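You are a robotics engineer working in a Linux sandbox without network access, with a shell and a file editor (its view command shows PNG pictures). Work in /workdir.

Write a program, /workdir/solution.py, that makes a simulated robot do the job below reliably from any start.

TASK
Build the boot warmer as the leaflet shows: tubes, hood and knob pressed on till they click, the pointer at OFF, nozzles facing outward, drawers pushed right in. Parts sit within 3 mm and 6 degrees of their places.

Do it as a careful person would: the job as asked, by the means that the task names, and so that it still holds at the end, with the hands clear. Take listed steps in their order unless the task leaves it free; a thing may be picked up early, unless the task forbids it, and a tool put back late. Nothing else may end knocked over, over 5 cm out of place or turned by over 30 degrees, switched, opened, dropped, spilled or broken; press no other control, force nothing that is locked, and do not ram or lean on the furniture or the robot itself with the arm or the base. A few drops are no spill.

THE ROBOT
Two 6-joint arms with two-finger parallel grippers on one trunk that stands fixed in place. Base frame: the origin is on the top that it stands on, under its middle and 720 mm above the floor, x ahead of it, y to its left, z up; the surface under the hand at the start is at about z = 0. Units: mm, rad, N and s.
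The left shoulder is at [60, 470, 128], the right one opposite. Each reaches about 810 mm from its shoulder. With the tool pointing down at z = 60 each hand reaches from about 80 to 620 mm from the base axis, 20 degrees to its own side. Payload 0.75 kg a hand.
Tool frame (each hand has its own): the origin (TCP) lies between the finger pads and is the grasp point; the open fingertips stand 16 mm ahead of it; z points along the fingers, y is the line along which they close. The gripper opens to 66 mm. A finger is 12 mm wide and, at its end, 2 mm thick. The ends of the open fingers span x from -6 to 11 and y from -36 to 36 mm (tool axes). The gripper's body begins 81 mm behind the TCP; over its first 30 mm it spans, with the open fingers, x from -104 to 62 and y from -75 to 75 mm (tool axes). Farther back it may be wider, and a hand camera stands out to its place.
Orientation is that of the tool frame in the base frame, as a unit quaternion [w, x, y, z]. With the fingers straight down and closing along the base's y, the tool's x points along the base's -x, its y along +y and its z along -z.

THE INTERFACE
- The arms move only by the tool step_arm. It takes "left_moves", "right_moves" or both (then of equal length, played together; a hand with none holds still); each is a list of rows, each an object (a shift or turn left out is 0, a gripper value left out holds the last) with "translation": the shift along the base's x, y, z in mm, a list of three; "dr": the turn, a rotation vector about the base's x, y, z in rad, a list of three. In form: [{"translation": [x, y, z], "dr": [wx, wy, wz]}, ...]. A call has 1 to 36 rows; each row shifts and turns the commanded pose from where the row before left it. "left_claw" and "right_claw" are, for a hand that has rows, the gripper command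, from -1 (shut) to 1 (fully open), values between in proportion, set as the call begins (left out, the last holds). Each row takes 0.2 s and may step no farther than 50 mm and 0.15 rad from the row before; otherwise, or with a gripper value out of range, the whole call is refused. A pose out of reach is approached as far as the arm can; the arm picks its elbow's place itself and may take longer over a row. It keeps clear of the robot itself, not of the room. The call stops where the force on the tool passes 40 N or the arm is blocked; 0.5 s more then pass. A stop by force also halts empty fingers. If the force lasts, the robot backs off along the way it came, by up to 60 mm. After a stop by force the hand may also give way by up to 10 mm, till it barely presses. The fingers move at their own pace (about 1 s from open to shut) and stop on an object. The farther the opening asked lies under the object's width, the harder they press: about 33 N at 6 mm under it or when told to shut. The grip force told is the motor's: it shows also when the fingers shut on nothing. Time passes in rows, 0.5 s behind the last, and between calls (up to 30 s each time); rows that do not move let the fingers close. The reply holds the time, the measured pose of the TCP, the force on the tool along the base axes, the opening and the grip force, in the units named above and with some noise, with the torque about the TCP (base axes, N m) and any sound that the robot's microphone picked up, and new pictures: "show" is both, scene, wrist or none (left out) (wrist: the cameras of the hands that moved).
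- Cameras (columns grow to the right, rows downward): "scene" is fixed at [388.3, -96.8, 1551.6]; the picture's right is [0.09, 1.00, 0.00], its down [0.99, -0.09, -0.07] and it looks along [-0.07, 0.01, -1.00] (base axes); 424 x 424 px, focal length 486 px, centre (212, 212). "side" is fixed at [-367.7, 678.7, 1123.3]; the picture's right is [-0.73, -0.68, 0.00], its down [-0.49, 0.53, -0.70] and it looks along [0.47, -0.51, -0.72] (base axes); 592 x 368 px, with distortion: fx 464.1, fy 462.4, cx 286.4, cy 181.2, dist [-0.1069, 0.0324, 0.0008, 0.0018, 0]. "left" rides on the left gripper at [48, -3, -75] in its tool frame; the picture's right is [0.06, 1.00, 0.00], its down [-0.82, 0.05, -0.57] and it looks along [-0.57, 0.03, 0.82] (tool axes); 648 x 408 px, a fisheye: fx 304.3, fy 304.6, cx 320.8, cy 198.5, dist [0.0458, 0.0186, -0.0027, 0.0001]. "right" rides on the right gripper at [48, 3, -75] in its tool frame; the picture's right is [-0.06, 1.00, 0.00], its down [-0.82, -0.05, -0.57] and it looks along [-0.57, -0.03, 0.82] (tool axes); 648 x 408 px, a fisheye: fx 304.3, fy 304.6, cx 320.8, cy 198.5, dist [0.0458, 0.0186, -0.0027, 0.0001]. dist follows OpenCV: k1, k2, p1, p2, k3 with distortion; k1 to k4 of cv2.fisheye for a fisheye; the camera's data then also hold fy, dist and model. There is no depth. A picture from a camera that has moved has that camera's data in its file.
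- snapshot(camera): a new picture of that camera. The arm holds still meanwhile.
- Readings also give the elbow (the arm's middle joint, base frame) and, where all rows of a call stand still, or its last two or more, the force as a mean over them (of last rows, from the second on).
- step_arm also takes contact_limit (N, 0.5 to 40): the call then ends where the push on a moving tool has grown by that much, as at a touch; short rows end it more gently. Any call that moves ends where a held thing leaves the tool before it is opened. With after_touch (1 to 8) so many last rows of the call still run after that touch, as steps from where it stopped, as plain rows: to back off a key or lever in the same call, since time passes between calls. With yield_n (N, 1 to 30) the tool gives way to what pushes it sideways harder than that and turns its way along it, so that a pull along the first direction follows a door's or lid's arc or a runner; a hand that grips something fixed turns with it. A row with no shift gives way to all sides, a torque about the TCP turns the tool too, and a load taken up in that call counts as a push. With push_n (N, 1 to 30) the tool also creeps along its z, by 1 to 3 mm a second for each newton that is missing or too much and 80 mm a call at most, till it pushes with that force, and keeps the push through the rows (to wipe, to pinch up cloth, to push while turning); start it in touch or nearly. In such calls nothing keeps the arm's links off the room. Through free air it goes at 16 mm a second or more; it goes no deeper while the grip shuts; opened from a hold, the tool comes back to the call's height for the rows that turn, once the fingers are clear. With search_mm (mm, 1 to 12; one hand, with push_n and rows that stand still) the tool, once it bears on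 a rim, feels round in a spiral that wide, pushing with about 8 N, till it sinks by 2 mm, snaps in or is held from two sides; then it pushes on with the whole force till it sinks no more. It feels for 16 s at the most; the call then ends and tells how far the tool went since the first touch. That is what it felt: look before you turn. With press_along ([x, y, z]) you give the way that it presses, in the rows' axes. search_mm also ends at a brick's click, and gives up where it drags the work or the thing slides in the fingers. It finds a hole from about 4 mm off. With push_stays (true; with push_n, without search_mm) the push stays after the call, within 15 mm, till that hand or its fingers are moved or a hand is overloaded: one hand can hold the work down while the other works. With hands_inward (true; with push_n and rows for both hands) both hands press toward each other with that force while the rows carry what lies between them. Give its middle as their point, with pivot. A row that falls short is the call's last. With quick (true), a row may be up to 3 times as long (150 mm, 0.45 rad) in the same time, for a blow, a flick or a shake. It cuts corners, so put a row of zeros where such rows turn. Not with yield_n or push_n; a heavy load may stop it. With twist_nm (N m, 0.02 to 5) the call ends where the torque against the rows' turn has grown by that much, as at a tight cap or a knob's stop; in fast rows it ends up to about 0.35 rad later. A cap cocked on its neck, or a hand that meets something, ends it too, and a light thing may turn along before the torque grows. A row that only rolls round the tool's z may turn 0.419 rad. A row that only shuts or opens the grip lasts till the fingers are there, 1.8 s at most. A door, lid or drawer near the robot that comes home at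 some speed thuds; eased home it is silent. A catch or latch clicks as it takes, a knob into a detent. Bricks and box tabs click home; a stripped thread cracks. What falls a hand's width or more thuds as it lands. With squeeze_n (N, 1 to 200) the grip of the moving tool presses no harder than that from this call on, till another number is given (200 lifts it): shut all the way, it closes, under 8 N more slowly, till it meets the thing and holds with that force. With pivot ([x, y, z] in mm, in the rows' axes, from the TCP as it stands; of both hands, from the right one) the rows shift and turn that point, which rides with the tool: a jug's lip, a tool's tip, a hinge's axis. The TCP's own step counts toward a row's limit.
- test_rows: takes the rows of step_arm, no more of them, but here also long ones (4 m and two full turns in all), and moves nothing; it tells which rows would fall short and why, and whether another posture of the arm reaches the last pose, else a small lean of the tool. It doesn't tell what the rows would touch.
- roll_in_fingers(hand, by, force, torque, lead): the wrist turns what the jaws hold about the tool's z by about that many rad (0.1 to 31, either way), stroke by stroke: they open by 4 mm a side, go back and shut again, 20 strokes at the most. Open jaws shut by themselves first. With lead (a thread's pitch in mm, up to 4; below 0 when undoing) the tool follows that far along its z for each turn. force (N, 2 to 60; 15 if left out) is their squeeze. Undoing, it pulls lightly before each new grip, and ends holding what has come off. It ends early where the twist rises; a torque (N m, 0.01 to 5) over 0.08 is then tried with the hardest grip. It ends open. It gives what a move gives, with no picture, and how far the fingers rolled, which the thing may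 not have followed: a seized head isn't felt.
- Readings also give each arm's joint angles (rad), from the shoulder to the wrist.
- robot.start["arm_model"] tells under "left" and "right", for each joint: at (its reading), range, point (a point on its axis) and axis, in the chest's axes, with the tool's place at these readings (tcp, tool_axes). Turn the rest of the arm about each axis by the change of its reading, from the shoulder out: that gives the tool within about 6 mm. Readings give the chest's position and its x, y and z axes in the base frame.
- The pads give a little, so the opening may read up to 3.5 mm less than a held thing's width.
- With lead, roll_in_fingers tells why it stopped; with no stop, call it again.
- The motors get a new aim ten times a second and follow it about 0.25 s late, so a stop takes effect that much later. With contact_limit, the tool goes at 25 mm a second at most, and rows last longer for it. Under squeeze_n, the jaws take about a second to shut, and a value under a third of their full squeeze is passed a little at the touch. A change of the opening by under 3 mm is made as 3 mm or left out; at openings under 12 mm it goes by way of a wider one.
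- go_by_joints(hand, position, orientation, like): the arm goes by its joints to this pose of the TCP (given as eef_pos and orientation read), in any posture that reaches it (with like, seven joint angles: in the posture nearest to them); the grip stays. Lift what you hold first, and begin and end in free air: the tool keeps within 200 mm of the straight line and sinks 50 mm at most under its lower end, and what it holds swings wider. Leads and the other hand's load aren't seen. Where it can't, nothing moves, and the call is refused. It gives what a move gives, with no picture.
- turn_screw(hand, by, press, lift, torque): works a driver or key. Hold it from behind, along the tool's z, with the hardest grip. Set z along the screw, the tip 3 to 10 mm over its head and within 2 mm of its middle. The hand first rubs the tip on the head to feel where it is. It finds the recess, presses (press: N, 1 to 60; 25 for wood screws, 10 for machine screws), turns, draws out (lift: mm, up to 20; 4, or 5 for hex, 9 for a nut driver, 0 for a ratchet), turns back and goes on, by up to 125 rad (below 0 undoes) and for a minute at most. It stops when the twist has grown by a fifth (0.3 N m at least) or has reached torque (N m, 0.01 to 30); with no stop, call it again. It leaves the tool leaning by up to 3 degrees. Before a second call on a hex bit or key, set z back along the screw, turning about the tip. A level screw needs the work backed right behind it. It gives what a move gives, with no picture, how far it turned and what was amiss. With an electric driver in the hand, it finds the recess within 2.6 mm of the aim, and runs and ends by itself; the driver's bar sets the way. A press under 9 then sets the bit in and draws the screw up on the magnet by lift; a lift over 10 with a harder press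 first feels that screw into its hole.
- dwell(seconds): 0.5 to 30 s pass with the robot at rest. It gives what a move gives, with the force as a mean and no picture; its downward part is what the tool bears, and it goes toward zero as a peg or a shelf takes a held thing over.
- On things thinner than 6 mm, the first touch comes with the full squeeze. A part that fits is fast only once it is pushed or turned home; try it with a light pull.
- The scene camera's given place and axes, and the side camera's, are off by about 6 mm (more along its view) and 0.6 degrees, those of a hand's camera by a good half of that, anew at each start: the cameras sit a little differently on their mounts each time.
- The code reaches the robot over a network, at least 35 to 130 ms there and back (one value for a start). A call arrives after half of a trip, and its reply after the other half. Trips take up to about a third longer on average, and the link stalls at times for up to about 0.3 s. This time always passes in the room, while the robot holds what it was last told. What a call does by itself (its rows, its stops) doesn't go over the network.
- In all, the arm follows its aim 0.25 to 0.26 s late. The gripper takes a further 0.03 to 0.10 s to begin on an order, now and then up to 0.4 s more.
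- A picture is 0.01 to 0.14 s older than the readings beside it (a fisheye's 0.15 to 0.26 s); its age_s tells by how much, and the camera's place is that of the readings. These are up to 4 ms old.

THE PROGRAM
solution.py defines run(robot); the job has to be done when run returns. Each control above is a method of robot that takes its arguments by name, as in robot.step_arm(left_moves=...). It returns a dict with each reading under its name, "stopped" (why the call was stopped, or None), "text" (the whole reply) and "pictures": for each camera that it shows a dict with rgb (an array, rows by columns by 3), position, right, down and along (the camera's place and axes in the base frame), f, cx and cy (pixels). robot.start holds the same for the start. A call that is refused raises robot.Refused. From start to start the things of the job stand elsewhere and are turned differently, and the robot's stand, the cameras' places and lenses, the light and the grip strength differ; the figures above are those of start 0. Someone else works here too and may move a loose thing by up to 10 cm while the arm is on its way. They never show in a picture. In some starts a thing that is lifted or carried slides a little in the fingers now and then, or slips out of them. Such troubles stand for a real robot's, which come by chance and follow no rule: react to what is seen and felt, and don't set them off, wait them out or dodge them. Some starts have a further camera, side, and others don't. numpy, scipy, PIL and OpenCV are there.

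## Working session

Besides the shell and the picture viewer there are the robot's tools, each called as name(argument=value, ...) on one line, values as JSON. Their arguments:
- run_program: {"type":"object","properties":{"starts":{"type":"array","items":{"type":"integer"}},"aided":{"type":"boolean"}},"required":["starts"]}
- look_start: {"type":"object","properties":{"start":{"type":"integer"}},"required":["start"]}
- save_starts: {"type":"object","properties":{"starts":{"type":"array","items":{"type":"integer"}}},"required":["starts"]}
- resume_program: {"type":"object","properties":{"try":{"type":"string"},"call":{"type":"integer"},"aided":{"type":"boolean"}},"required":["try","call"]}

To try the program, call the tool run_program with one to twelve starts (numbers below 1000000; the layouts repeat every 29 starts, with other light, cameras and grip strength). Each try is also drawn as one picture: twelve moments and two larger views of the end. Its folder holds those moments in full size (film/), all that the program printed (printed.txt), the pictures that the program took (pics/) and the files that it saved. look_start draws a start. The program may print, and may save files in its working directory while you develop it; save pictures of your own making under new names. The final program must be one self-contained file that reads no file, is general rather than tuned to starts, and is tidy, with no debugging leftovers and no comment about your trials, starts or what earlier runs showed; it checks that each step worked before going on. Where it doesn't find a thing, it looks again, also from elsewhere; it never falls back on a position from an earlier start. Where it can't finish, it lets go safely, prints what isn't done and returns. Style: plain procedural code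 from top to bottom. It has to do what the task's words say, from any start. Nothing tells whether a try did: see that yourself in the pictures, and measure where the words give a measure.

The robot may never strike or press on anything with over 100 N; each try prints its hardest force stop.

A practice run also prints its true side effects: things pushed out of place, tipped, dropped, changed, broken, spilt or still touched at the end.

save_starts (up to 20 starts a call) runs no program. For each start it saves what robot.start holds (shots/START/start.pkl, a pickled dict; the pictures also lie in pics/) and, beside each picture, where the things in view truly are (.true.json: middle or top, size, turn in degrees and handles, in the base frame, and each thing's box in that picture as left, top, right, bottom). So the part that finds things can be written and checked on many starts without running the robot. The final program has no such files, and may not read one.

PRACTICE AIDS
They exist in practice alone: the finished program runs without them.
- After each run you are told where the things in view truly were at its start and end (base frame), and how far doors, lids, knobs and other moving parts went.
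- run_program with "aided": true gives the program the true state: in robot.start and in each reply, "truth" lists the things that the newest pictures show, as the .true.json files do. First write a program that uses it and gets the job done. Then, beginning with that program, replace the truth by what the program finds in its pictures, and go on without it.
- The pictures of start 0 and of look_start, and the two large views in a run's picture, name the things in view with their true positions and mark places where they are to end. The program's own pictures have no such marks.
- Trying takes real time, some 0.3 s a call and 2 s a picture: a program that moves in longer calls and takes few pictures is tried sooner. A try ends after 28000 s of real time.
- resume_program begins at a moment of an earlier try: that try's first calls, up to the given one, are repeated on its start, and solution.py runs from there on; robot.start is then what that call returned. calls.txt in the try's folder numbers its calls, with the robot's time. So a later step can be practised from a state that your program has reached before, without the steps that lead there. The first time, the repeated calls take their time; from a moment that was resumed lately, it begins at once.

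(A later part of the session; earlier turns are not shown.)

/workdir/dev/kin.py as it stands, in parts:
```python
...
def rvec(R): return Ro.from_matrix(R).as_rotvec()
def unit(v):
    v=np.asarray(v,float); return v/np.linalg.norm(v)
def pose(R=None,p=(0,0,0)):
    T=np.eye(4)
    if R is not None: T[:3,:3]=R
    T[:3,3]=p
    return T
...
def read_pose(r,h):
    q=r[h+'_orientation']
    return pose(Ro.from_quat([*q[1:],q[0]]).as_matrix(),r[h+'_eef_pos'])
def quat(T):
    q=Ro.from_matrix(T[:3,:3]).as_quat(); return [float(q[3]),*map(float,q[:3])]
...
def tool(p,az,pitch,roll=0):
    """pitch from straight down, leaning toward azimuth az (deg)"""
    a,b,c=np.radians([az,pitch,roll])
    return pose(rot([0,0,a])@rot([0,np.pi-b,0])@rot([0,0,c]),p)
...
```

run_program(starts=[5], aided=true)

```text
start 5: the program ran to its end; ended at 34 s after 25 calls; force stops 0; side effects: none; picture: runs/004_start5/film.png
truly, at the start (base frame, mm): orange nozzle middle [439.0, 190.0, 49.0], turned 0.0 degrees; orange nozzle middle [358.0, -216.0, 24.0], turned -87.0 degrees; orange nozzle middle [439.0, 270.0, 49.0], turned 0.0 degrees; orange nozzle middle [439.0, -320.0, 49.0], turned 0.0 degrees; white filter cartridge middle [486.0, 117.0, 31.0], turned -58.0 degrees; blue drip drawer middle [257.0, 203.0, 22.0], turned 0.0 degrees; white filter cartridge middle [134.0, -352.0, 22.0], turned 83.0 degrees; blue drip drawer middle [216.0, -249.0, 22.0], turned -143.0 degrees; long air tube middle [450.0, 360.0, 89.0], turned -90.0 degrees; long air tube middle [501.0, -469.0, 17.0], turned -7.0 degrees; short air tube middle [331.0, 292.0, 27.0], turned 14.0 degrees; short air tube middle [357.0, -502.0, 18.0], turned 33.0 degrees; grey filter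 hood middle [212.0, 359.0, 25.0], turned 160.0 degrees; red timer knob middle [306.0, -380.0, 18.0], turned -173.0 degrees; boot warmer base middle [345.0, -25.0, 49.0], turned -90.0 degrees; beige work board middle [345.0, -25.0, 14.0], turned -90.0 degrees
truly, at the end (base frame, mm): orange nozzle middle [439.0, 190.0, 49.0], turned 0.0 degrees; orange nozzle middle [358.0, -216.0, 24.0], turned -87.0 degrees; orange nozzle middle [439.0, 270.0, 49.0], turned 0.0 degrees; orange nozzle middle [439.0, -320.0, 49.0], turned 0.0 degrees; white filter cartridge middle [486.0, 117.0, 31.0], turned -58.0 degrees; blue drip drawer middle [257.0, 203.0, 22.0], turned 0.0 degrees; white filter cartridge middle [134.0, -352.0, 22.0], turned 83.0 degrees; blue drip drawer middle [216.0, -249.0, 22.0], turned -143.0 degrees; long air tube middle [450.0, 360.0, 89.0], turned -90.0 degrees; long air tube middle [501.0, -469.0, 17.0], turned -7.0 degrees; short air tube middle [331.0, 292.0, 27.0], turned 14.0 degrees; short air tube middle [357.0, -502.0, 18.0], turned 33.0 degrees; grey filter hood middle [212.0, 359.0, 25.0], turned 160.0 degrees; red timer knob middle [306.0, -380.0, 18.0], turned -173.0 degrees; boot warmer base middle [345.0, -25.0, 49.0], turned -90.0 degrees; beige work board middle [345.0, -25.0, 14.0], turned -90.0 degrees
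/workdir/runs/004_start5 True
right n 7 t 2.2 err [ 0.7  0.3 -3.1] [-0.17  0.48 -0.19] None [2.9, 1.4, 0.4]
   still 3.0 [ 0.5  0.7 -3.4] [3.4, 0.8, 1.2]
time: 3.0
left_eef_pos: [349.4, 52.7, 248.3]
left_orientation: [-0.006, 0.002, 1.0, 0.008]
left_ft_force: [2.1, -3.4, 2.1]
left_mean force: [2.08, -2.94, 1.7]
left_torque: [0.1, 0.07, 0.01]
left_opening: 66.0
left_grasp_force: 0.1
left_joint angles: [0.963, 0.73, 0.0, 0.372, 0.002, 2.061, 0.96]
left_elbow: [199.1, 268.9, 312.3]
right_eef_pos: [440.5, -409.3, 226.6]
right_orientation: [0.379, 0.0, 0.925, -0.003]
right_ft_force: [3.4, 0.8, 1.2]
right_mean force: [3.47, 0.22, 1.46]
right_torque: [-0.02, 0.05, -0.03]
right_opening: 66.0
right_grasp_force: 0.1
right_joint angles: [0.251, -0.346, 0.0, 2.122, -0.312, 0.628, 0.436]
right_elbow: [15.9, -481.0, 431.0]
right joints allow a turn about the tool's z of: [2.618, -3.491]
chest position: [-0.1, -0.2, 128.0]
chest axes: [[1.0, 0.0, 0.0], [0.0, 1.0, 0.0], [0.0, 0.0, 1.0]]
right n 3 t 4.5 err [-4.3 -1.6 -2.1] [-0.15 -0.24  0.07] None [-3.3, -1.2, -1.1]
   still 5.3 [-4.1 -1.5 -1.9] [-2.3, -2.7, -1.3]
right n 5 t 7.0 err [4.8 2.8 0.4] [ 0.43 -0.13  0.16] None [-0.4, 0.6, -1.6]
   still 7.8 [ 4.   3.9 -0.5] [-0.6, 0.0, -0.9]
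right n 3 t 9.1 err [ 0.9 -1.3  5.7] [ 0.56 -0.96 -0.53] None [0.2, 0.5, 0.8]
   still 9.9 [ 0.7 -2.   4.9] [0.5, 0.7, 1.6]
right n 14 t 13.3 err [-2.  -2.7  0.5] [-0.21  0.6  -0.14] None [-2.9, -0.8, -0.2]
   still 14.1 [-2.1 -2.7  0.7] [-2.4, -1.4, -1.3]
right n 4 t 15.6 err [-1.4  6.5  4. ] [-0.31 -0.89  0.54] None [0.7, -0.1, 1.6]
   still 16.4 [-1.1  7.8  3.6] [0.0, -0.4, 2.1]
right n 15 t 20.0 err [ 2.5 -7.  -4. ] [-0.    0.23  0.34] None [-1.7, -0.6, -2.8]
left n 14 t 21.4 err [ 2.6 64.8 41.5] [ 0.17  0.35 71.  ] None [0.5, 0.2, 1.3]
   still 22.2 [ 2.6 64.7 41.3] [-0.2, 0.0, 0.5]
left n 11 t 24.7 err [-0.3 16.5 20.9] [ 0.24  0.89 16.26] None [-2.0, 2.7, -1.5]
   still 25.5 [-0.3 16.4 21.1] [-2.7, 3.8, 0.5]
left n 3 t 26.8 err [-1.7  0.2 -8.3] [ 1.    1.04 -0.25] None [4.3, -4.9, -0.1]
   still 27.6 [-2.2  0.4 -8.6] [4.1, -5.8, 0.8]
left n 2 t 28.8 err [ 0.6 -1.9 -1.9] [ 0.18  0.24 -0.1 ] None [2.1, -2.7, 0.2]
left n 5 t 30.5 err [-0.3  1.5  9.8] [-1.23 -0.29  0.62] None [3.6, -1.5, 1.1]
   still 31.3 [-0.6  1.3  9.4] [2.8, -1.4, 0.1]
left n 3 t 32.6 err [0.6 2.5 8.2] [-0.31 -1.07  0.13] None [0.5, 0.4, 1.8]
   still 33.4 [0.  2.6 5.8] [0.0, 0.0, 0.9]
dict_keys(['stopped', 'text', 'taken', 'truth', 'pictures'])
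```

```bash
cd /workdir; ls runs/004_start5 runs/004_start5/pics; cat runs/004_start5/calls.txt | cut -c1-200; python3 - <<'E'
import pickle
L=pickle.load(open('runs/004_start5/log.pkl','rb'))
for t,r in L[14:17]: print(r['text'])
E
```

```text
runs/004_start5:
calls.txt
film
film.png
log.pkl
pics
printed.txt
solution.py

runs/004_start5/pics:
000_left.json
000_left.png
000_right.json
000_right.png
000_scene.json
000_scene.png
000_side.json
000_side.png
002_right.json
002_right.png
004_right.json
004_right.png
007_right.json
007_right.png
009_right.json
009_right.png
012_right.json
012_right.png
014_right.json
014_right.png
018_left.json
018_left.png
020_left.json
020_left.png
023_left.json
023_left.png
027_left.json
027_left.png
029_left.json
029_left.png
030_scene.json
030_scene.png
1 2.2 s step_arm
2 3.0 s step_arm
3 4.5 s step_arm
4 5.3 s step_arm
5 7.0 s step_arm
6 7.8 s step_arm
7 9.1 s step_arm
8 9.9 s step_arm
9 13.3 s step_arm
10 14.1 s step_arm
11 15.6 s step_arm
12 16.4 s step_arm
13 20.0 s step_arm
14 21.4 s step_arm
15 22.2 s step_arm
16 24.7 s step_arm
17 25.5 s step_arm
18 26.8 s step_arm
19 27.6 s step_arm
20 28.8 s step_arm
21 30.5 s step_arm
22 31.3 s step_arm
23 32.6 s step_arm
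24 33.4 s step_arm
25 33.5 s snapshot
time: 22.2
left_eef_pos: [347.6, 39.7, 241.3]
left_orientation: [-0.003, 0.165, 0.986, -0.001]
left_ft_force: [-0.2, 0.0, 0.5]
left_mean force: [-0.38, 0.3, 0.9]
left_torque: [0.11, 0.03, 0.01]
left_opening: 66.0
left_grasp_force: 0.0
left_joint angles: [0.981, 0.794, 0.0, 0.271, 0.005, 2.08, 0.651]
left_elbow: [202.1, 257.9, 296.0]
right_eef_pos: [302.6, -477.6, 246.9]
right_orientation: [-0.002, 0.0, 1.0, -0.003]
right_ft_force: [-1.2, -0.1, -1.4]
right_mean force: [-1.68, 0.17, -1.53]
right_torque: [0.0, -0.06, 0.03]
right_opening: 66.0
right_grasp_force: 0.1
right_joint angles: [-0.028, -0.379, 0.0, 1.89, -0.005, 1.635, -0.03]
right_elbow: [3.9, -468.2, 429.0]
left joints allow a turn about the tool's z of: [3.665, -2.269]
chest position: [-0.1, -0.2, 128.0]
chest axes: [[1.0, 0.0, 0.0], [0.0, 1.0, 0.0], [0.0, 0.0, 1.0]]
time: 24.7
left_eef_pos: [344.7, -8.5, 160.9]
left_orientation: [-0.007, 0.6, 0.8, -0.004]
left_ft_force: [-2.0, 2.7, -1.5]
left_torque: [-0.06, -0.07, 0.02]
left_opening: 66.0
left_grasp_force: 0.1
left_joint angles: [1.03, 0.93, 0.0, 0.297, 0.012, 1.925, -0.255]
left_elbow: [202.0, 232.8, 259.1]
left hand out of reach, approached as far as the arm can: row 9 (row 9: the arm is stretched; short by 6.0 mm and 0.052 rad)
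right_eef_pos: [302.8, -477.6, 247.2]
right_orientation: [-0.002, 0.0, 1.0, -0.003]
right_ft_force: [-1.4, 0.0, -1.3]
right_torque: [0.01, -0.1, 0.01]
right_opening: 66.0
right_grasp_force: 0.0
right_joint angles: [-0.028, -0.379, 0.0, 1.888, -0.005, 1.637, -0.03]
right_elbow: [4.8, -468.1, 428.8]
left joints allow a turn about the tool's z of: [2.793, -3.316]
chest position: [-0.1, -0.2, 128.0]
chest axes: [[1.0, 0.0, 0.0], [0.0, 1.0, 0.0], [0.0, 0.0, 1.0]]
time: 25.5
left_eef_pos: [344.7, -8.6, 161.1]
left_orientation: [-0.006, 0.6, 0.8, -0.004]
left_ft_force: [-2.7, 3.8, 0.5]
left_mean force: [-2.08, 3.6, -0.72]
left_torque: [-0.1, -0.09, 0.01]
left_opening: 66.0
left_grasp_force: 0.0
left_joint angles: [1.03, 0.93, 0.0, 0.295, 0.012, 1.925, -0.255]
left_elbow: [202.0, 232.8, 259.1]
right_eef_pos: [303.0, -477.9, 247.6]
right_orientation: [-0.002, 0.0, 1.0, -0.003]
right_ft_force: [-1.2, 0.4, -0.8]
right_mean force: [-1.3, 0.16, -1.39]
right_torque: [0.02, -0.04, 0.05]
right_opening: 66.0
right_grasp_force: 0.0
right_joint angles: [-0.028, -0.379, 0.0, 1.888, -0.005, 1.637, -0.03]
right_elbow: [4.8, -468.1, 428.8]
left joints allow a turn about the tool's z of: [2.793, -3.316]
chest position: [-0.1, -0.2, 128.0]
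chest axes: [[1.0, 0.0, 0.0], [0.0, 1.0, 0.0], [0.0, 0.0, 1.0]]
```

View /workdir/runs/004_start5/film.png

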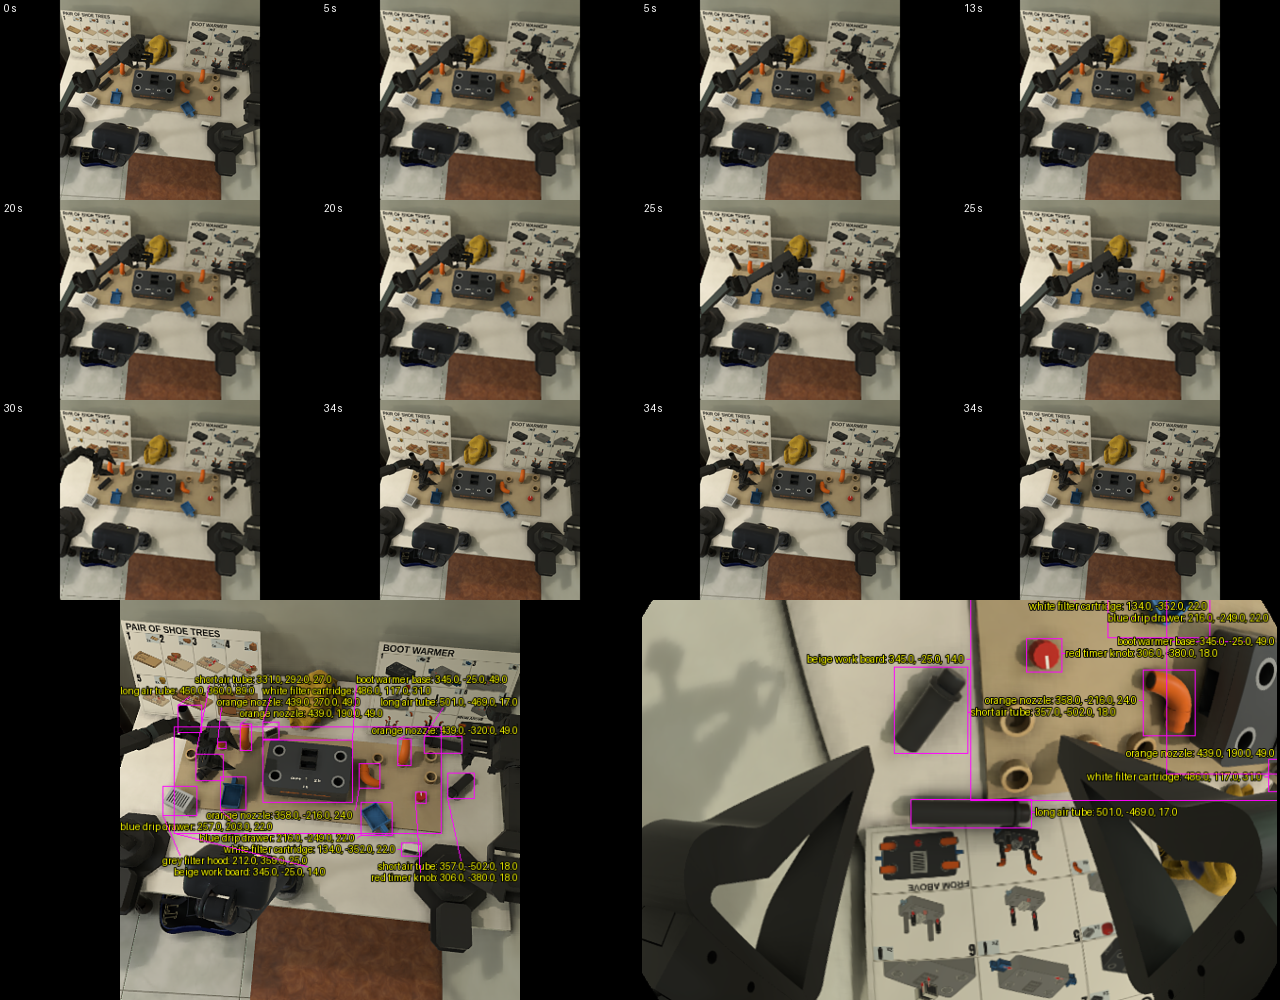

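```bash
cd /workdir; cat > tmp/grid.py <<'E'
import sys,cv2,numpy as np
# grid.py out cols scale rot files...
out,cols,s,rot=sys.argv[1],int(sys.argv[2]),float(sys.argv[3]),int(sys.argv[4])
T=[]
for f in sys.argv[5:]:
    im=cv2.imread(f)
    if rot: im=cv2.rotate(im,cv2.ROTATE_180)
    im=cv2.resize(im,(int(648*s),int(408*s)),interpolation=cv2.INTER_CUBIC if s>1 else cv2.INTER_AREA)
    cv2.putText(im,f.split('/')[-1][:-4],(5,20),0,0.6,(0,255,255),1)
    T.append(im)
while len(T)%cols: T.append(np.zeros_like(T[0]))
cv2.imwrite(out,np.vstack([np.hstack(T[i:i+cols]) for i in range(0,len(T),cols)]))
E
P=runs/004_start5/pics; python3 tmp/grid.py tmp/a.png 2 1.5 1 $P/002_right.png $P/004_right.png $P/007_right.png $P/009_right.png;  python3 tmp/grid.py tmp/b.png 3 1 1 $P/012_right.png $P/014_right.png $P/0{18,20,23,27,29}_left.png
```

```text
(no output)
```

View /workdir/tmp/a.png

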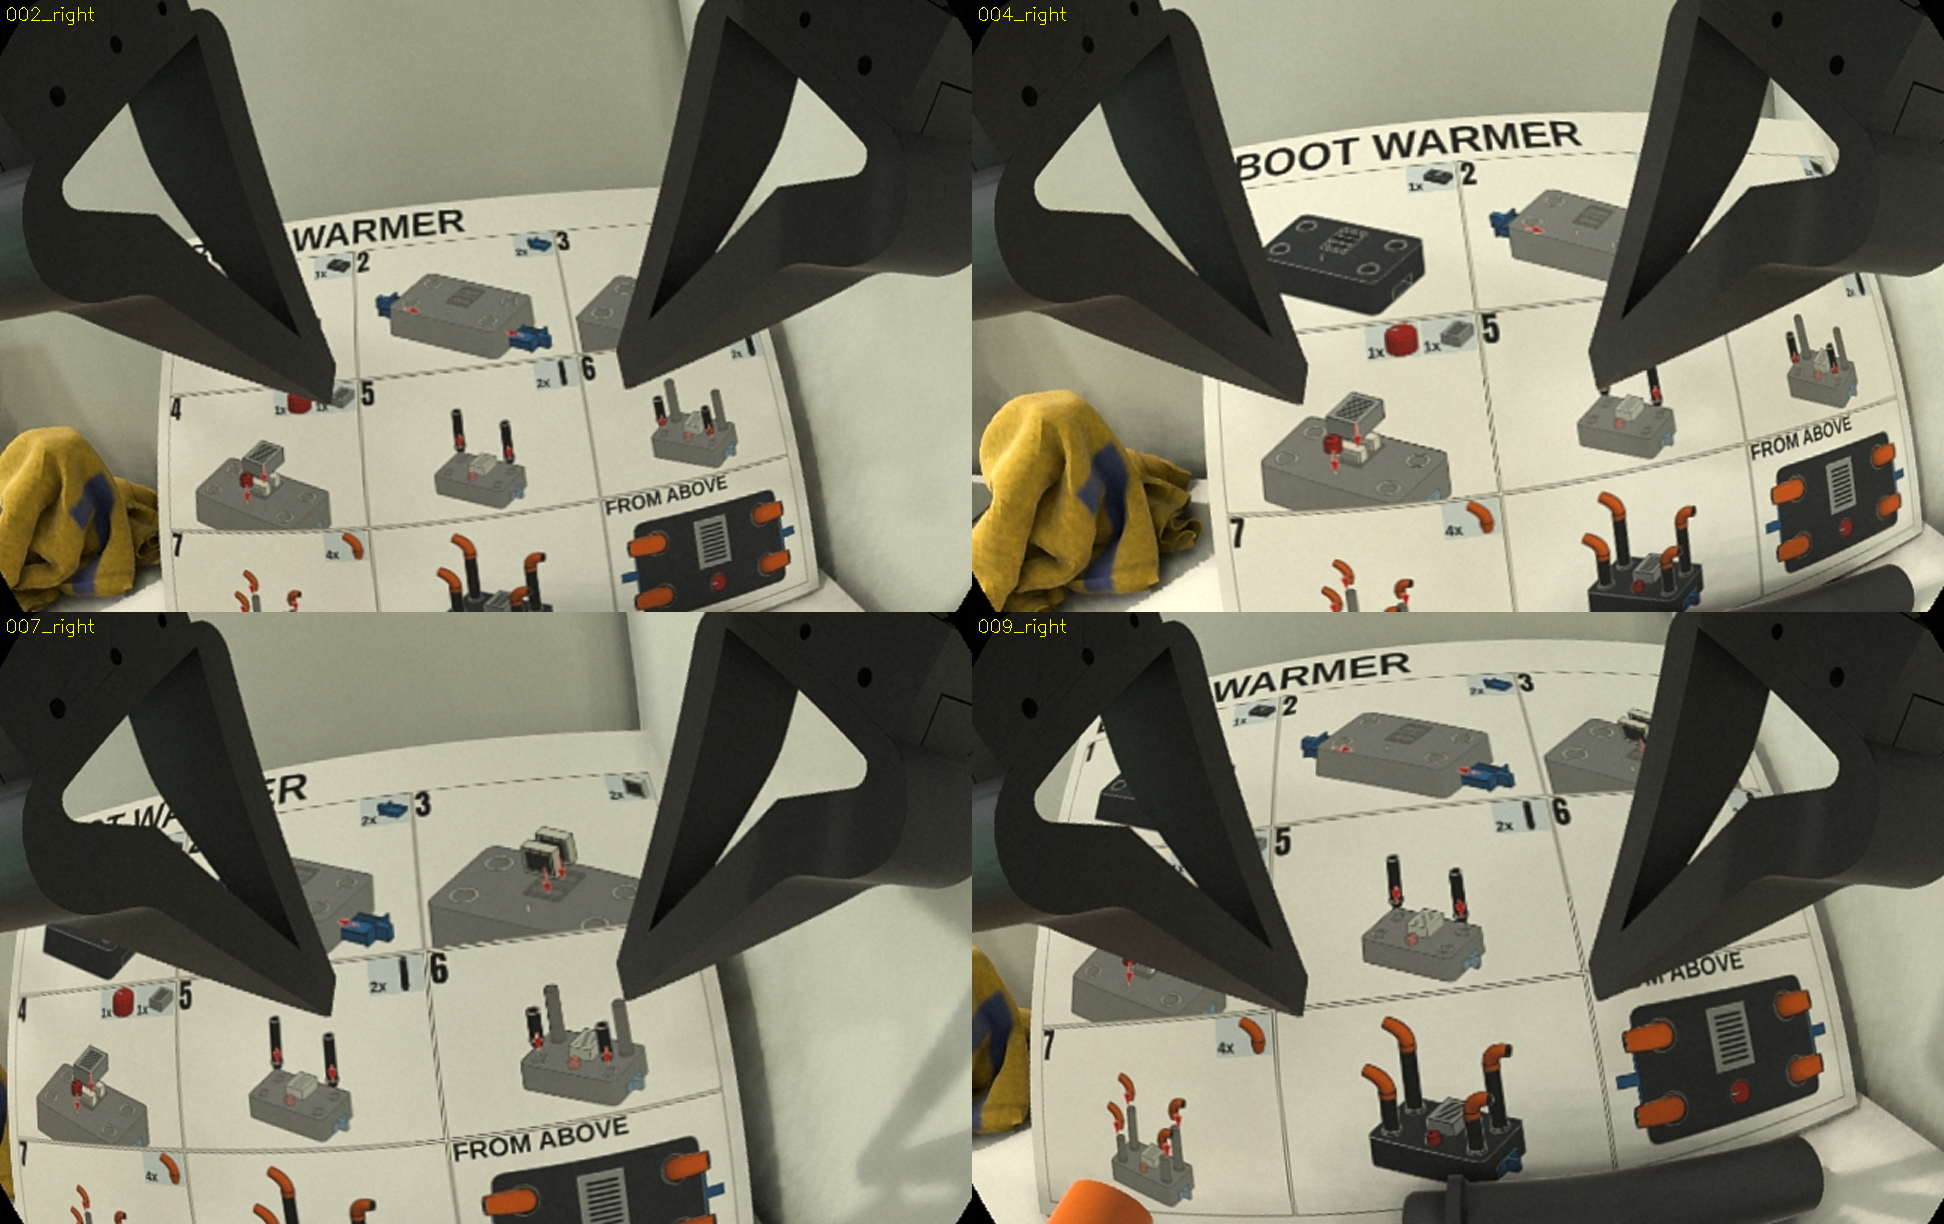

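View /workdir/tmp/b.png

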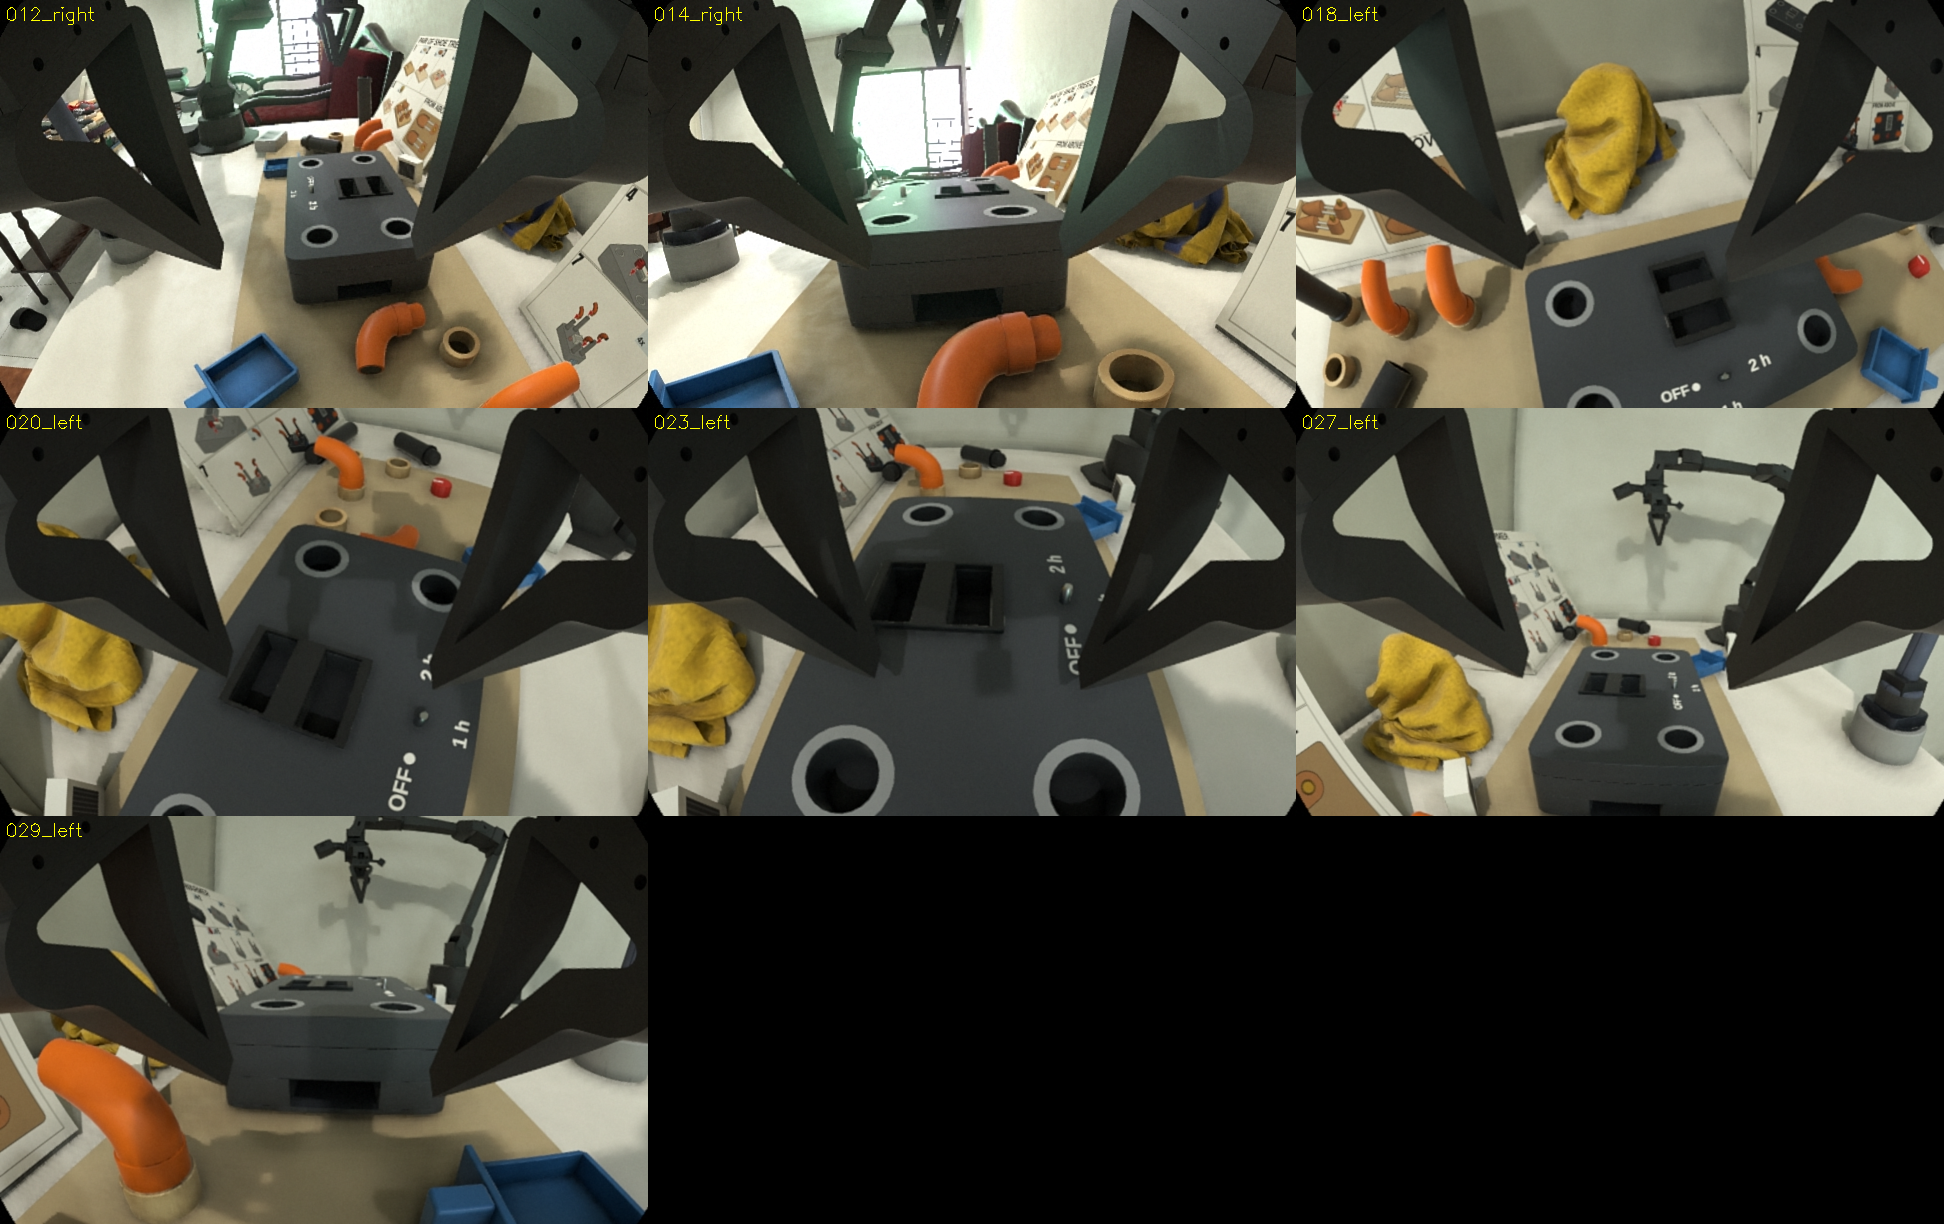

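```bash
cd /workdir; cat >> dev/kin.py <<'E'
SIDE={'left':1,'right':-1}
QLO=np.array([-3.05,-1.81,0.035,-3.05,-1.83,-3.05]); QHI=np.array([3.05,1.22,3.10,3.05,2.19,3.05])
def read_q(r,h):
    a=np.array(r[h+'_joint angles'])[[0,1,3,4,5,6]]
    if h=='left': a[[0,3,5]]*=-1
    return a
def rz(a): c,s=np.cos(a),np.sin(a); return np.array([[c,-s,0],[s,c,0],[0,0,1.]])
def ry(a): c,s=np.cos(a),np.sin(a); return np.array([[c,0,s],[0,1.,0],[-s,0,c]])
def chain(h,q):
    S=np.array([60,470*SIDE[h],128.]); R0=rz(q[0]); R1=R0@ry(q[1]); E=S+R1@[59.55,0,300]
    R2=R1@ry(q[2]); W=E+R2[:,2]*300; R3=R2@rz(q[3]); R4=R3@ry(q[4]); R=R4@rz(q[5])
    return S,E,W,pose(R,W+R[:,2]*199.8),(R0[:,2],R0[:,1],R0[:,1],R2[:,2],R3[:,1],R[:,2])
def fk(h,q): return chain(h,q)[3]
def ik(h,T,flip=False):
    W=T[:3,3]-199.8*T[:3,2]-[60,470*SIDE[h],128.]
    q0=np.arctan2(W[1],W[0]); r=np.hypot(W[0],W[1]); d=np.hypot(r,W[2]); L=np.hypot(59.55,300); o=np.arctan2(59.55,300)
    c=(d*d-L*L-300**2)/(2*L*300)
    if abs(c)>1: return None
    e=np.arccos(c); q1=np.arctan2(r,W[2])-np.arctan2(300*np.sin(e),L+300*c)-o; q2=e+o
    M=(rz(q0)@ry(q1+q2)).T@T[:3,:3]; s=-1 if flip else 1
    q=np.array([q0,q1,q2,np.arctan2(s*M[1,2],s*M[0,2]),s*np.arccos(np.clip(M[2,2],-1,1)),np.arctan2(s*M[2,1],-s*M[2,0])])
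    return q if (q>QLO).all() and (q<QHI).all() else None
def rows_joint(h,qa,qb,v=40,w=0.13):
    n=1
    while True:
        Ts=[fk(h,qa+(qb-qa)*t) for t in np.linspace(0,1,n+1)]
        rows=[dict(translation=(B[:3,3]-A[:3,3]).tolist(),dr=rvec(B[:3,:3]@A[:3,:3].T).tolist()) for A,B in zip(Ts,Ts[1:])]
        if all(np.linalg.norm(r['translation'])<v and np.linalg.norm(r['dr'])<w for r in rows) and np.abs(qb-qa).max()/n<0.2: return rows,Ts
        n+=1
E
cat > dev/e2.py <<'E'
LOG=[]
def run(robot):
    t0=time.time()
    last=[robot.start]
    B=[np.array(t['centre']) for t in robot.start['truth'] if 'base' in t['name']][0]
    def rec(r,tag):
        last[0]=r; LOG.append((tag,r)); return r
    def go(h,T,show=None):
        rows,_=rows_joint(h,read_q(last[0],h),ik(h,T))
        rows+=[{}]*2
        while rows:
            r=robot.step_arm(**{h+'_moves':rows[:36]},**({'show':'wrist'} if show and len(rows)<=36 else {})); rows=rows[36:]
        rec(r,h if show else 'go'); E=read_pose(r,h)
        print(h,'t',r['time'],'real %.1f'%(time.time()-t0),'err',E[:3,3]-T[:3,3],np.degrees(rvec(E[:3,:3]@T[:3,:3].T)),r['stopped'],r[h+'_ft_force'],read_q(r,h))
    def safe(T):
        P=np.array([[x,y,z] for x in(-104,62) for y in(-75,75) for z in(-81,-140)]+[[0,36,16],[0,-36,16]])@T[:3,:3].T+T[:3,3]
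        return P[:,2].min()>115 and (P[:,0]<490+P[:,2]*0.6).all() and P[:,0].min()>130
    rng=np.random.default_rng(int(B[1]+500))
    for h in ('left','right'):
        go(h,tool([300,400*SIDE[h],280],0,0))
    for h in ('left','right'):
        n=0
        while n<26:
            T=tool(np.array([B[0],B[1]+SIDE[h]*70,0])+rng.uniform([-130,-130,125],[100,180,330]),rng.uniform(-180,180),rng.uniform(0,55),rng.uniform(-180,180))
            q=ik(h,T)
            if q is None or q[4]<0.35 or q[2]<0.5 or q[4]>2.1 or abs(q[5])>2.8 or abs(q[3])>2.6: continue
            cam=T[:3,3]+T[:3,:3]@[48,0,-75]; al=T[:3,:3]@[-.7*0+-.45,0,.89]; d=B+[0,0,30]-cam
            if unit(d)@al<0.96 or np.linalg.norm(d)>330 or al[2]>-0.6: continue
            if not all(safe(t) for t in rows_joint(h,read_q(last[0],h),q)[1][1:]): continue
            go(h,T,1); n+=1
        go(h,pose(read_pose(last[0],h)[:3,:3],read_pose(last[0],h)[:3,3]))
        go(h,tool([300,400*SIDE[h],300],0,0))
    pickle.dump(LOG,open('log.pkl','wb'))
E
cat dev/kin.py dev/e2.py > solution.py
cat > tmp/mock.py <<'E'
import sys,pickle; sys.path.insert(0,'/workdir')
import json,os
import solution as S, numpy as np
os.chdir('/workdir/tmp')
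class R:
    def __init__(s,st):
        s.start=pickle.load(open(f'/workdir/shots/{st}/start.pkl','rb')); s.start['truth']=pickle.load(open('/workdir/tmp/T.pkl','rb'))[st]
        s.r=dict(s.start); s.T={h:S.read_pose(s.r,h) for h in S.SIDE}
    def step_arm(s,**k):
        s.r=dict(s.r)
        for h in S.SIDE:
            for row in k.get(h+'_moves',[]):
                T=s.T[h]; T[:3,3]+=row.get('translation',[0,0,0]); T[:3,:3]=S.rot(row.get('dr',[0,0,0]))@T[:3,:3]
            q=S.ik(h,s.T[h]); q=q.copy()
            if h=='left': q[[0,3,5]]*=-1
            s.r[h+'_joint angles']=list(np.insert(q,2,0)); s.r[h+'_eef_pos']=list(s.T[h][:3,3]); s.r[h+'_orientation']=S.quat(s.T[h])
        return s.r
S.run(R(int(sys.argv[1])))
E
timeout 200 python3 tmp/mock.py 6 | cut -c1-30,110-200 | tail -12
```

```text
right t 0.0 real 1.3 err [0. 0
right t 0.0 real 1.3 err [ 0. 69]
right t 0.0 real 1.3 err [ 0. 16]
right t 0.0 real 1.4 err [-0. 
right t 0.0 real 1.4 err [ 0. 6 ]
right t 0.0 real 1.4 err [ 0. 07]
right t 0.0 real 1.4 err [-0. 
right t 0.0 real 1.5 err [ 0. 
right t 0.0 real 1.5 err [-0. 32]
right t 0.0 real 1.6 err [ 0. 19]
right t 0.0 real 1.6 err [-0. 19]
right t 0.0 real 1.6 err [ 0. 28]
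```

run_program(starts=[6,24], aided=true)

```text
start 6: the program ran to its end; ended at 227 s after 58 calls; force stops 0; side effects: none; picture: runs/005_start6/film.png
truly, at the start (base frame, mm): orange nozzle middle [503.0, 185.0, 20.0], turned 151.0 degrees; orange nozzle middle [378.0, -170.0, 24.0], turned 112.0 degrees; orange nozzle middle [499.0, 317.0, 20.0], turned 138.0 degrees; orange nozzle middle [464.0, -291.0, 24.0], turned -65.0 degrees; white filter cartridge middle [409.0, 407.0, 31.0], turned -97.0 degrees; blue drip drawer middle [226.0, 248.0, 22.0], turned -81.0 degrees; white filter cartridge middle [353.0, -309.0, 31.0], turned -4.0 degrees; blue drip drawer middle [224.0, -175.0, 22.0], turned 103.0 degrees; long air tube middle [479.0, 455.0, 24.0], turned 33.0 degrees; long air tube middle [454.0, -402.0, 24.0], turned -100.0 degrees; short air tube middle [308.0, 396.0, 27.0], turned 25.0 degrees; short air tube middle [339.0, -379.0, 26.0], turned -144.0 degrees; grey filter hood middle [228.0, 387.0, 25.0], turned 95.0 degrees; red timer knob middle [132.0, -210.0, 9.0], turned -132.0 degrees; boot warmer base middle [345.0, 25.0, 49.0], turned -90.0 degrees; beige work board middle [345.0, 25.0, 14.0], turned -90.0 degrees
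truly, at the end (base frame, mm): orange nozzle middle [503.0, 185.0, 20.0], turned 151.0 degrees; orange nozzle middle [378.0, -170.0, 24.0], turned 112.0 degrees; orange nozzle middle [499.0, 317.0, 20.0], turned 138.0 degrees; orange nozzle middle [464.0, -291.0, 24.0], turned -65.0 degrees; white filter cartridge middle [409.0, 407.0, 31.0], turned -97.0 degrees; blue drip drawer middle [226.0, 248.0, 22.0], turned -81.0 degrees; white filter cartridge middle [353.0, -309.0, 31.0], turned -4.0 degrees; blue drip drawer middle [224.0, -175.0, 22.0], turned 103.0 degrees; long air tube middle [479.0, 455.0, 24.0], turned 33.0 degrees; long air tube middle [454.0, -402.0, 24.0], turned -100.0 degrees; short air tube middle [308.0, 396.0, 27.0], turned 25.0 degrees; short air tube middle [339.0, -379.0, 26.0], turned -144.0 degrees; grey filter hood middle [228.0, 387.0, 25.0], turned 95.0 degrees; red timer knob middle [132.0, -210.0, 9.0], turned -132.0 degrees; leaflet middle [619.0, -360.0, 133.0], turned -90.0 degrees; leaflet middle [619.0, 410.0, 133.0], turned -90.0 degrees
.91 10.14] [-1.43  2.04  1.61] None [1.6, 2.2, 1.7] [0.8  0.4  0.97 0.5  1.65 1.4 ]
right t 157.8 real 283.4 err [-3.38 -0.79  3.41] [0.09 0.01 0.51] None [-0.5, 0.0, 1.4] [ 1.26  0.58  1.04 -0.33  1.24  1.86]
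right t 161.2 real 291.0 err [  6.84   2.91 -17.15] [-1.87  1.23 -0.79] None [5.6, 4.1, 1.3] [0.74 0.41 1.09 0.64 1.17 2.29]
right t 167.2 real 301.3 err [-3.36 -3.55 15.05] [-2.18  2.12  0.51] None [0.6, 0.6, 1.0] [ 1.15  0.56  0.67 -0.07  1.92 -0.09]
right t 170.6 real 307.5 err [ 0.43 -1.12  0.91] [-0.11  0.88 -0.14] None [1.8, 1.4, 2.2] [ 0.79  0.79  0.55  0.34  1.7  -1.8 ]
right t 173.8 real 314.1 err [ -1.36  -0.11 -15.61] [-1.77  0.38  0.87] None [4.7, 7.9, 0.4] [ 1.01  0.74  0.79  0.06  1.57 -0.29]
right t 176.2 real 319.4 err [4.05 3.44 1.39] [ 0.38  1.65 -0.64] None [2.2, 2.5, 0.3] [ 0.79  0.61  0.66  0.09  1.86 -1.18]
right t 180.2 real 327.6 err [-1.88 -3.49  6.07] [-3.12 -0.67 -0.57] None [1.6, 4.7, 0.3] [ 1.16  0.18  1.63 -0.32  1.    0.86]
right t 183.8 real 335.3 err [ 0.71 -1.01  7.08] [ 0.64  1.48 -1.4 ] None [2.0, 1.7, 0.7] [ 0.57  0.74  0.74  0.5   1.87 -0.67]
right t 185.8 real 340.3 err [-2.42  2.49  2.1 ] [-0.25  0.48  0.95] None [-3.0, -7.6, -2.1] [ 1.12  0.8   0.59 -0.03  1.79 -0.18]
right t 189.6 real 348.1 err [  3.65   3.3  -16.2 ] [-1.39  2.87 -0.19] None [0.3, 0.4, -0.2] [ 0.84  0.65  0.48  0.21  1.85 -1.98]
right t 191.5 real 353.0 err [ 0.54 -1.07  4.33] [ 0.14 -0.92  0.74] None [6.1, 5.5, 2.8] [ 0.74  0.62  0.66  0.12  1.9  -1.62]
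right t 195.3 real 360.6 err [-1.17 -1.83  3.1 ] [-3.31  0.2  -0.7 ] None [4.6, 2.8, 1.6] [ 0.85  0.22  1.32  0.38  1.32 -0.01]
right t 201.3 real 372.4 err [-3.66 -0.94 10.35] [-2.24  0.56  1.66] None [-1.3, -0.6, 1.4] [0.71 0.33 1.35 0.61 1.11 2.79]
right t 205.6 real 381.3 err [ 3.65  0.36 -8.51] [-1.3   1.8  -0.24] None [2.4, 3.8, 0.2] [0.85 0.28 1.43 0.39 1.28 0.96]
right t 211.6 real 392.9 err [-1.47 -0.15  7.28] [-2.2   2.16  0.32] None [-2.2, -7.2, -3.7] [ 1.25  0.59  0.6  -0.54  1.71 -1.4 ]
right t 218.2 real 404.8 err [  0.1    0.4  -13.54] [-2.5   1.77 -0.17] None [3.1, 6.1, -0.7] [ 1.23  0.52  1.14 -0.28  1.14  2.17]
right t 222.0 real 412.6 err [-0.24  0.13  7.11] [-0.95  2.76 -0.98] None [-2.0, -1.3, -1.7] [ 1.13  0.51  0.92 -0.07  1.77  0.38]
right t 223.2 real 414.2 err [0.  0.1 0.4] [0. 0. 0.] None [-0.9, -1.6, -2.7] [ 1.13  0.51  0.92 -0.07  1.77  0.38]
right t 226.6 real 419.1 err [3.1 0.2 9. ] [ 0.46 -1.15 -0.23] None [1.8, 0.6, 1.9] [ 0.28 -0.33  1.64  0.    1.81  0.28]

start 24: the program ran to its end; ended at 235 s after 61 calls; force stops 0; side effects: none; picture: runs/005_start24/film.png
truly, at the start (base frame, mm): orange nozzle middle [442.0, 135.0, 27.0], turned -52.0 degrees; orange nozzle middle [445.0, -187.0, 24.0], turned -32.0 degrees; orange nozzle middle [439.0, 270.0, 49.0], turned 0.0 degrees; orange nozzle middle [484.0, -354.0, 21.0], turned 78.0 degrees; white filter cartridge middle [376.0, 281.0, 31.0], turned -74.0 degrees; blue drip drawer middle [187.0, 172.0, 20.0], turned 74.0 degrees; white filter cartridge middle [266.0, -336.0, 31.0], turned -22.0 degrees; blue drip drawer middle [245.0, -239.0, 22.0], turned -90.0 degrees; long air tube middle [338.0, 415.0, 23.0], turned 142.0 degrees; long air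 tube middle [417.0, -456.0, 23.0], turned -168.0 degrees; short air tube middle [296.0, 416.0, 22.0], turned 136.0 degrees; short air tube middle [291.0, -477.0, 23.0], turned -20.0 degrees; grey filter hood middle [189.0, 374.0, 21.0], turned 174.0 degrees; red timer knob middle [192.0, -393.0, 15.0], turned 31.0 degrees; boot warmer base middle [345.0, -25.0, 49.0], turned -90.0 degrees; beige work board middle [345.0, -25.0, 14.0], turned -90.0 degrees
truly, at the end (base frame, mm): orange nozzle middle [442.0, 135.0, 27.0], turned -52.0 degrees; orange nozzle middle [445.0, -187.0, 24.0], turned -32.0 degrees; orange nozzle middle [439.0, 270.0, 49.0], turned 0.0 degrees; orange nozzle middle [484.0, -354.0, 21.0], turned 78.0 degrees; white filter cartridge middle [376.0, 281.0, 31.0], turned -74.0 degrees; blue drip drawer middle [187.0, 172.0, 20.0], turned 74.0 degrees; white filter cartridge middle [266.0, -336.0, 31.0], turned -22.0 degrees; blue drip drawer middle [245.0, -239.0, 22.0], turned -90.0 degrees; long air tube middle [338.0, 415.0, 23.0], turned 142.0 degrees; long air tube middle [417.0, -456.0, 23.0], turned -168.0 degrees; short air tube middle [296.0, 416.0, 22.0], turned 136.0 degrees; short air tube middle [291.0, -477.0, 23.0], turned -20.0 degrees; grey filter hood middle [189.0, 374.0, 21.0], turned 174.0 degrees; red timer knob middle [192.0, -393.0, 15.0], turned 31.0 degrees; leaflet middle [619.0, -410.0, 133.0], turned -90.0 degrees; leaflet middle [619.0, 360.0, 133.0], turned -90.0 degrees
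91.7 err [-3.08 -0.22  3.79] [-1.99  2.59  0.03] None [0.7, 5.0, 1.0] [ 1.24  0.03  1.73 -0.69  1.16 -0.25]
right t 174.2 real 299.3 err [-3.15 -2.38  4.12] [-1.66 -0.35 -1.44] None [-3.5, -1.4, -1.8] [ 0.52  0.17  1.71  0.78  1.19 -0.11]
right t 176.0 real 303.7 err [ 1.26  0.17 -3.92] [-0.26  0.11 -0.15] None [-1.2, -1.6, -1.5] [0.65 0.17 1.56 0.5  1.27 0.55]
right t 178.5 real 308.9 err [-1.54  0.98  2.79] [-0.64 -0.67  1.07] None [-0.9, -6.6, -1.7] [ 1.33  0.58  0.93 -0.35  1.54  1.6 ]
right t 182.3 real 316.6 err [ 4.38 -0.21  0.39] [-0.11  1.86 -0.44] None [3.7, 1.2, 0.9] [ 0.53 -0.05  1.8   0.47  1.24 -0.52]
right t 184.8 real 322.4 err [-1.53 -0.11  1.99] [0.68 0.21 0.38] None [-4.7, -5.6, -3.9] [ 0.89  0.4   0.89  0.08  1.84 -0.58]
right t 188.4 real 329.6 err [ 1.4  -0.57  1.72] [-1.22 -0.27  0.11] None [1.2, 1.6, 1.6] [ 1.1   0.44  0.98 -0.04  1.69  1.18]
right t 191.8 real 337.4 err [-0.15 -0.84 -3.76] [-1.21  0.2  -0.27] None [-1.3, -1.6, 0.8] [0.61 0.85 0.69 0.73 1.8  1.83]
right t 198.7 real 350.5 err [ 1.82  1.66 -9.53] [-2.37  1.59  0.45] None [7.5, 7.0, 3.7] [ 0.79  0.68  0.59 -0.01  1.92 -1.7 ]
right t 201.2 real 357.2 err [-0.62  2.37 -0.97] [0.02 0.89 0.55] None [4.0, 8.2, 3.8] [ 1.08  0.54  0.83 -0.11  1.58 -2.13]
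right t 204.7 real 364.5 err [-2.02 -0.41 11.42] [-1.39 -1.19 -0.4 ] None [3.1, 2.0, 2.6] [ 0.63 -0.18  1.77  0.34  1.35 -1.33]
right t 206.4 real 369.3 err [ 0.93 -0.18 -0.81] [-0.39 -0.04 -0.47] None [3.2, 1.8, 0.9] [ 0.8  -0.22  1.8   0.15  1.1  -0.95]
right t 211.1 real 378.2 err [-1.24 -3.82  2.1 ] [-1.83 -0.42  0.21] None [-4.6, -5.5, -2.2] [0.84 0.64 0.85 0.38 1.84 1.1 ]
right t 214.2 real 385.0 err [0.09 0.81 3.38] [-0.48 -0.28  0.6 ] None [0.3, 2.0, 1.5] [1.1  0.67 0.86 0.   1.57 2.32]
right t 221.1 real 398.4 err [ -0.08   3.14 -13.24] [-2.24  1.34 -0.27] None [4.3, 6.1, 2.1] [ 0.96  0.5   1.    0.03  1.57 -1.53]
right t 224.2 real 404.7 err [ 0.67 -3.16  4.73] [-1.54 -0.78 -0.61] None [2.9, 4.8, 0.1] [ 0.96  0.1   1.8  -0.22  0.79 -0.33]
right t 227.1 real 411.6 err [-3.14  2.19  5.76] [0.98 1.22 0.03] None [-3.2, -3.7, -2.5] [ 0.76  0.22  1.27  0.16  1.5  -1.58]
right t 230.8 real 418.3 err [ 3.29 -0.11 -2.4 ] [-2.21  0.19 -0.18] None [2.8, 4.2, 1.9] [1.05 0.1  1.53 0.07 1.36 0.3 ]
right t 232.1 real 419.9 err [ 0.   0.  -0.2] [0. 0. 0.] None [2.3, 5.3, 2.1] [1.05 0.1  1.53 0.07 1.36 0.3 ]
right t 235.2 real 423.8 err [ 2.1 -0.3  6.4] [ 0.34 -0.92 -0.11] None [1.5, 0.9, 1.4] [ 0.28 -0.33  1.65  0.    1.81  0.28]
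```

```bash
cd /workdir; ls runs
```

```text
003_start5
004_start5
005_start24
005_start6
```

```bash
cd /workdir; P=runs/005_start6/pics; python3 tmp/grid.py tmp/a.png 5 0.62 1 $(ls $P/*_left.png | sed -n 2,16p) $(ls $P/*_right.png | sed -n 2,11p); python3 - <<'E'
import pickle
for s in ('005_start6','005_start24'):
    L=pickle.load(open(f'runs/{s}/log.pkl','rb'))
    print(len(L),[r['stopped'] for t,r in L if r['stopped']],[l for t,r in L for l in r['text'].split('\n') if 'reach' in l or 'slow' in l][:5])
E
```

```text
58 [] []
58 [] []
```

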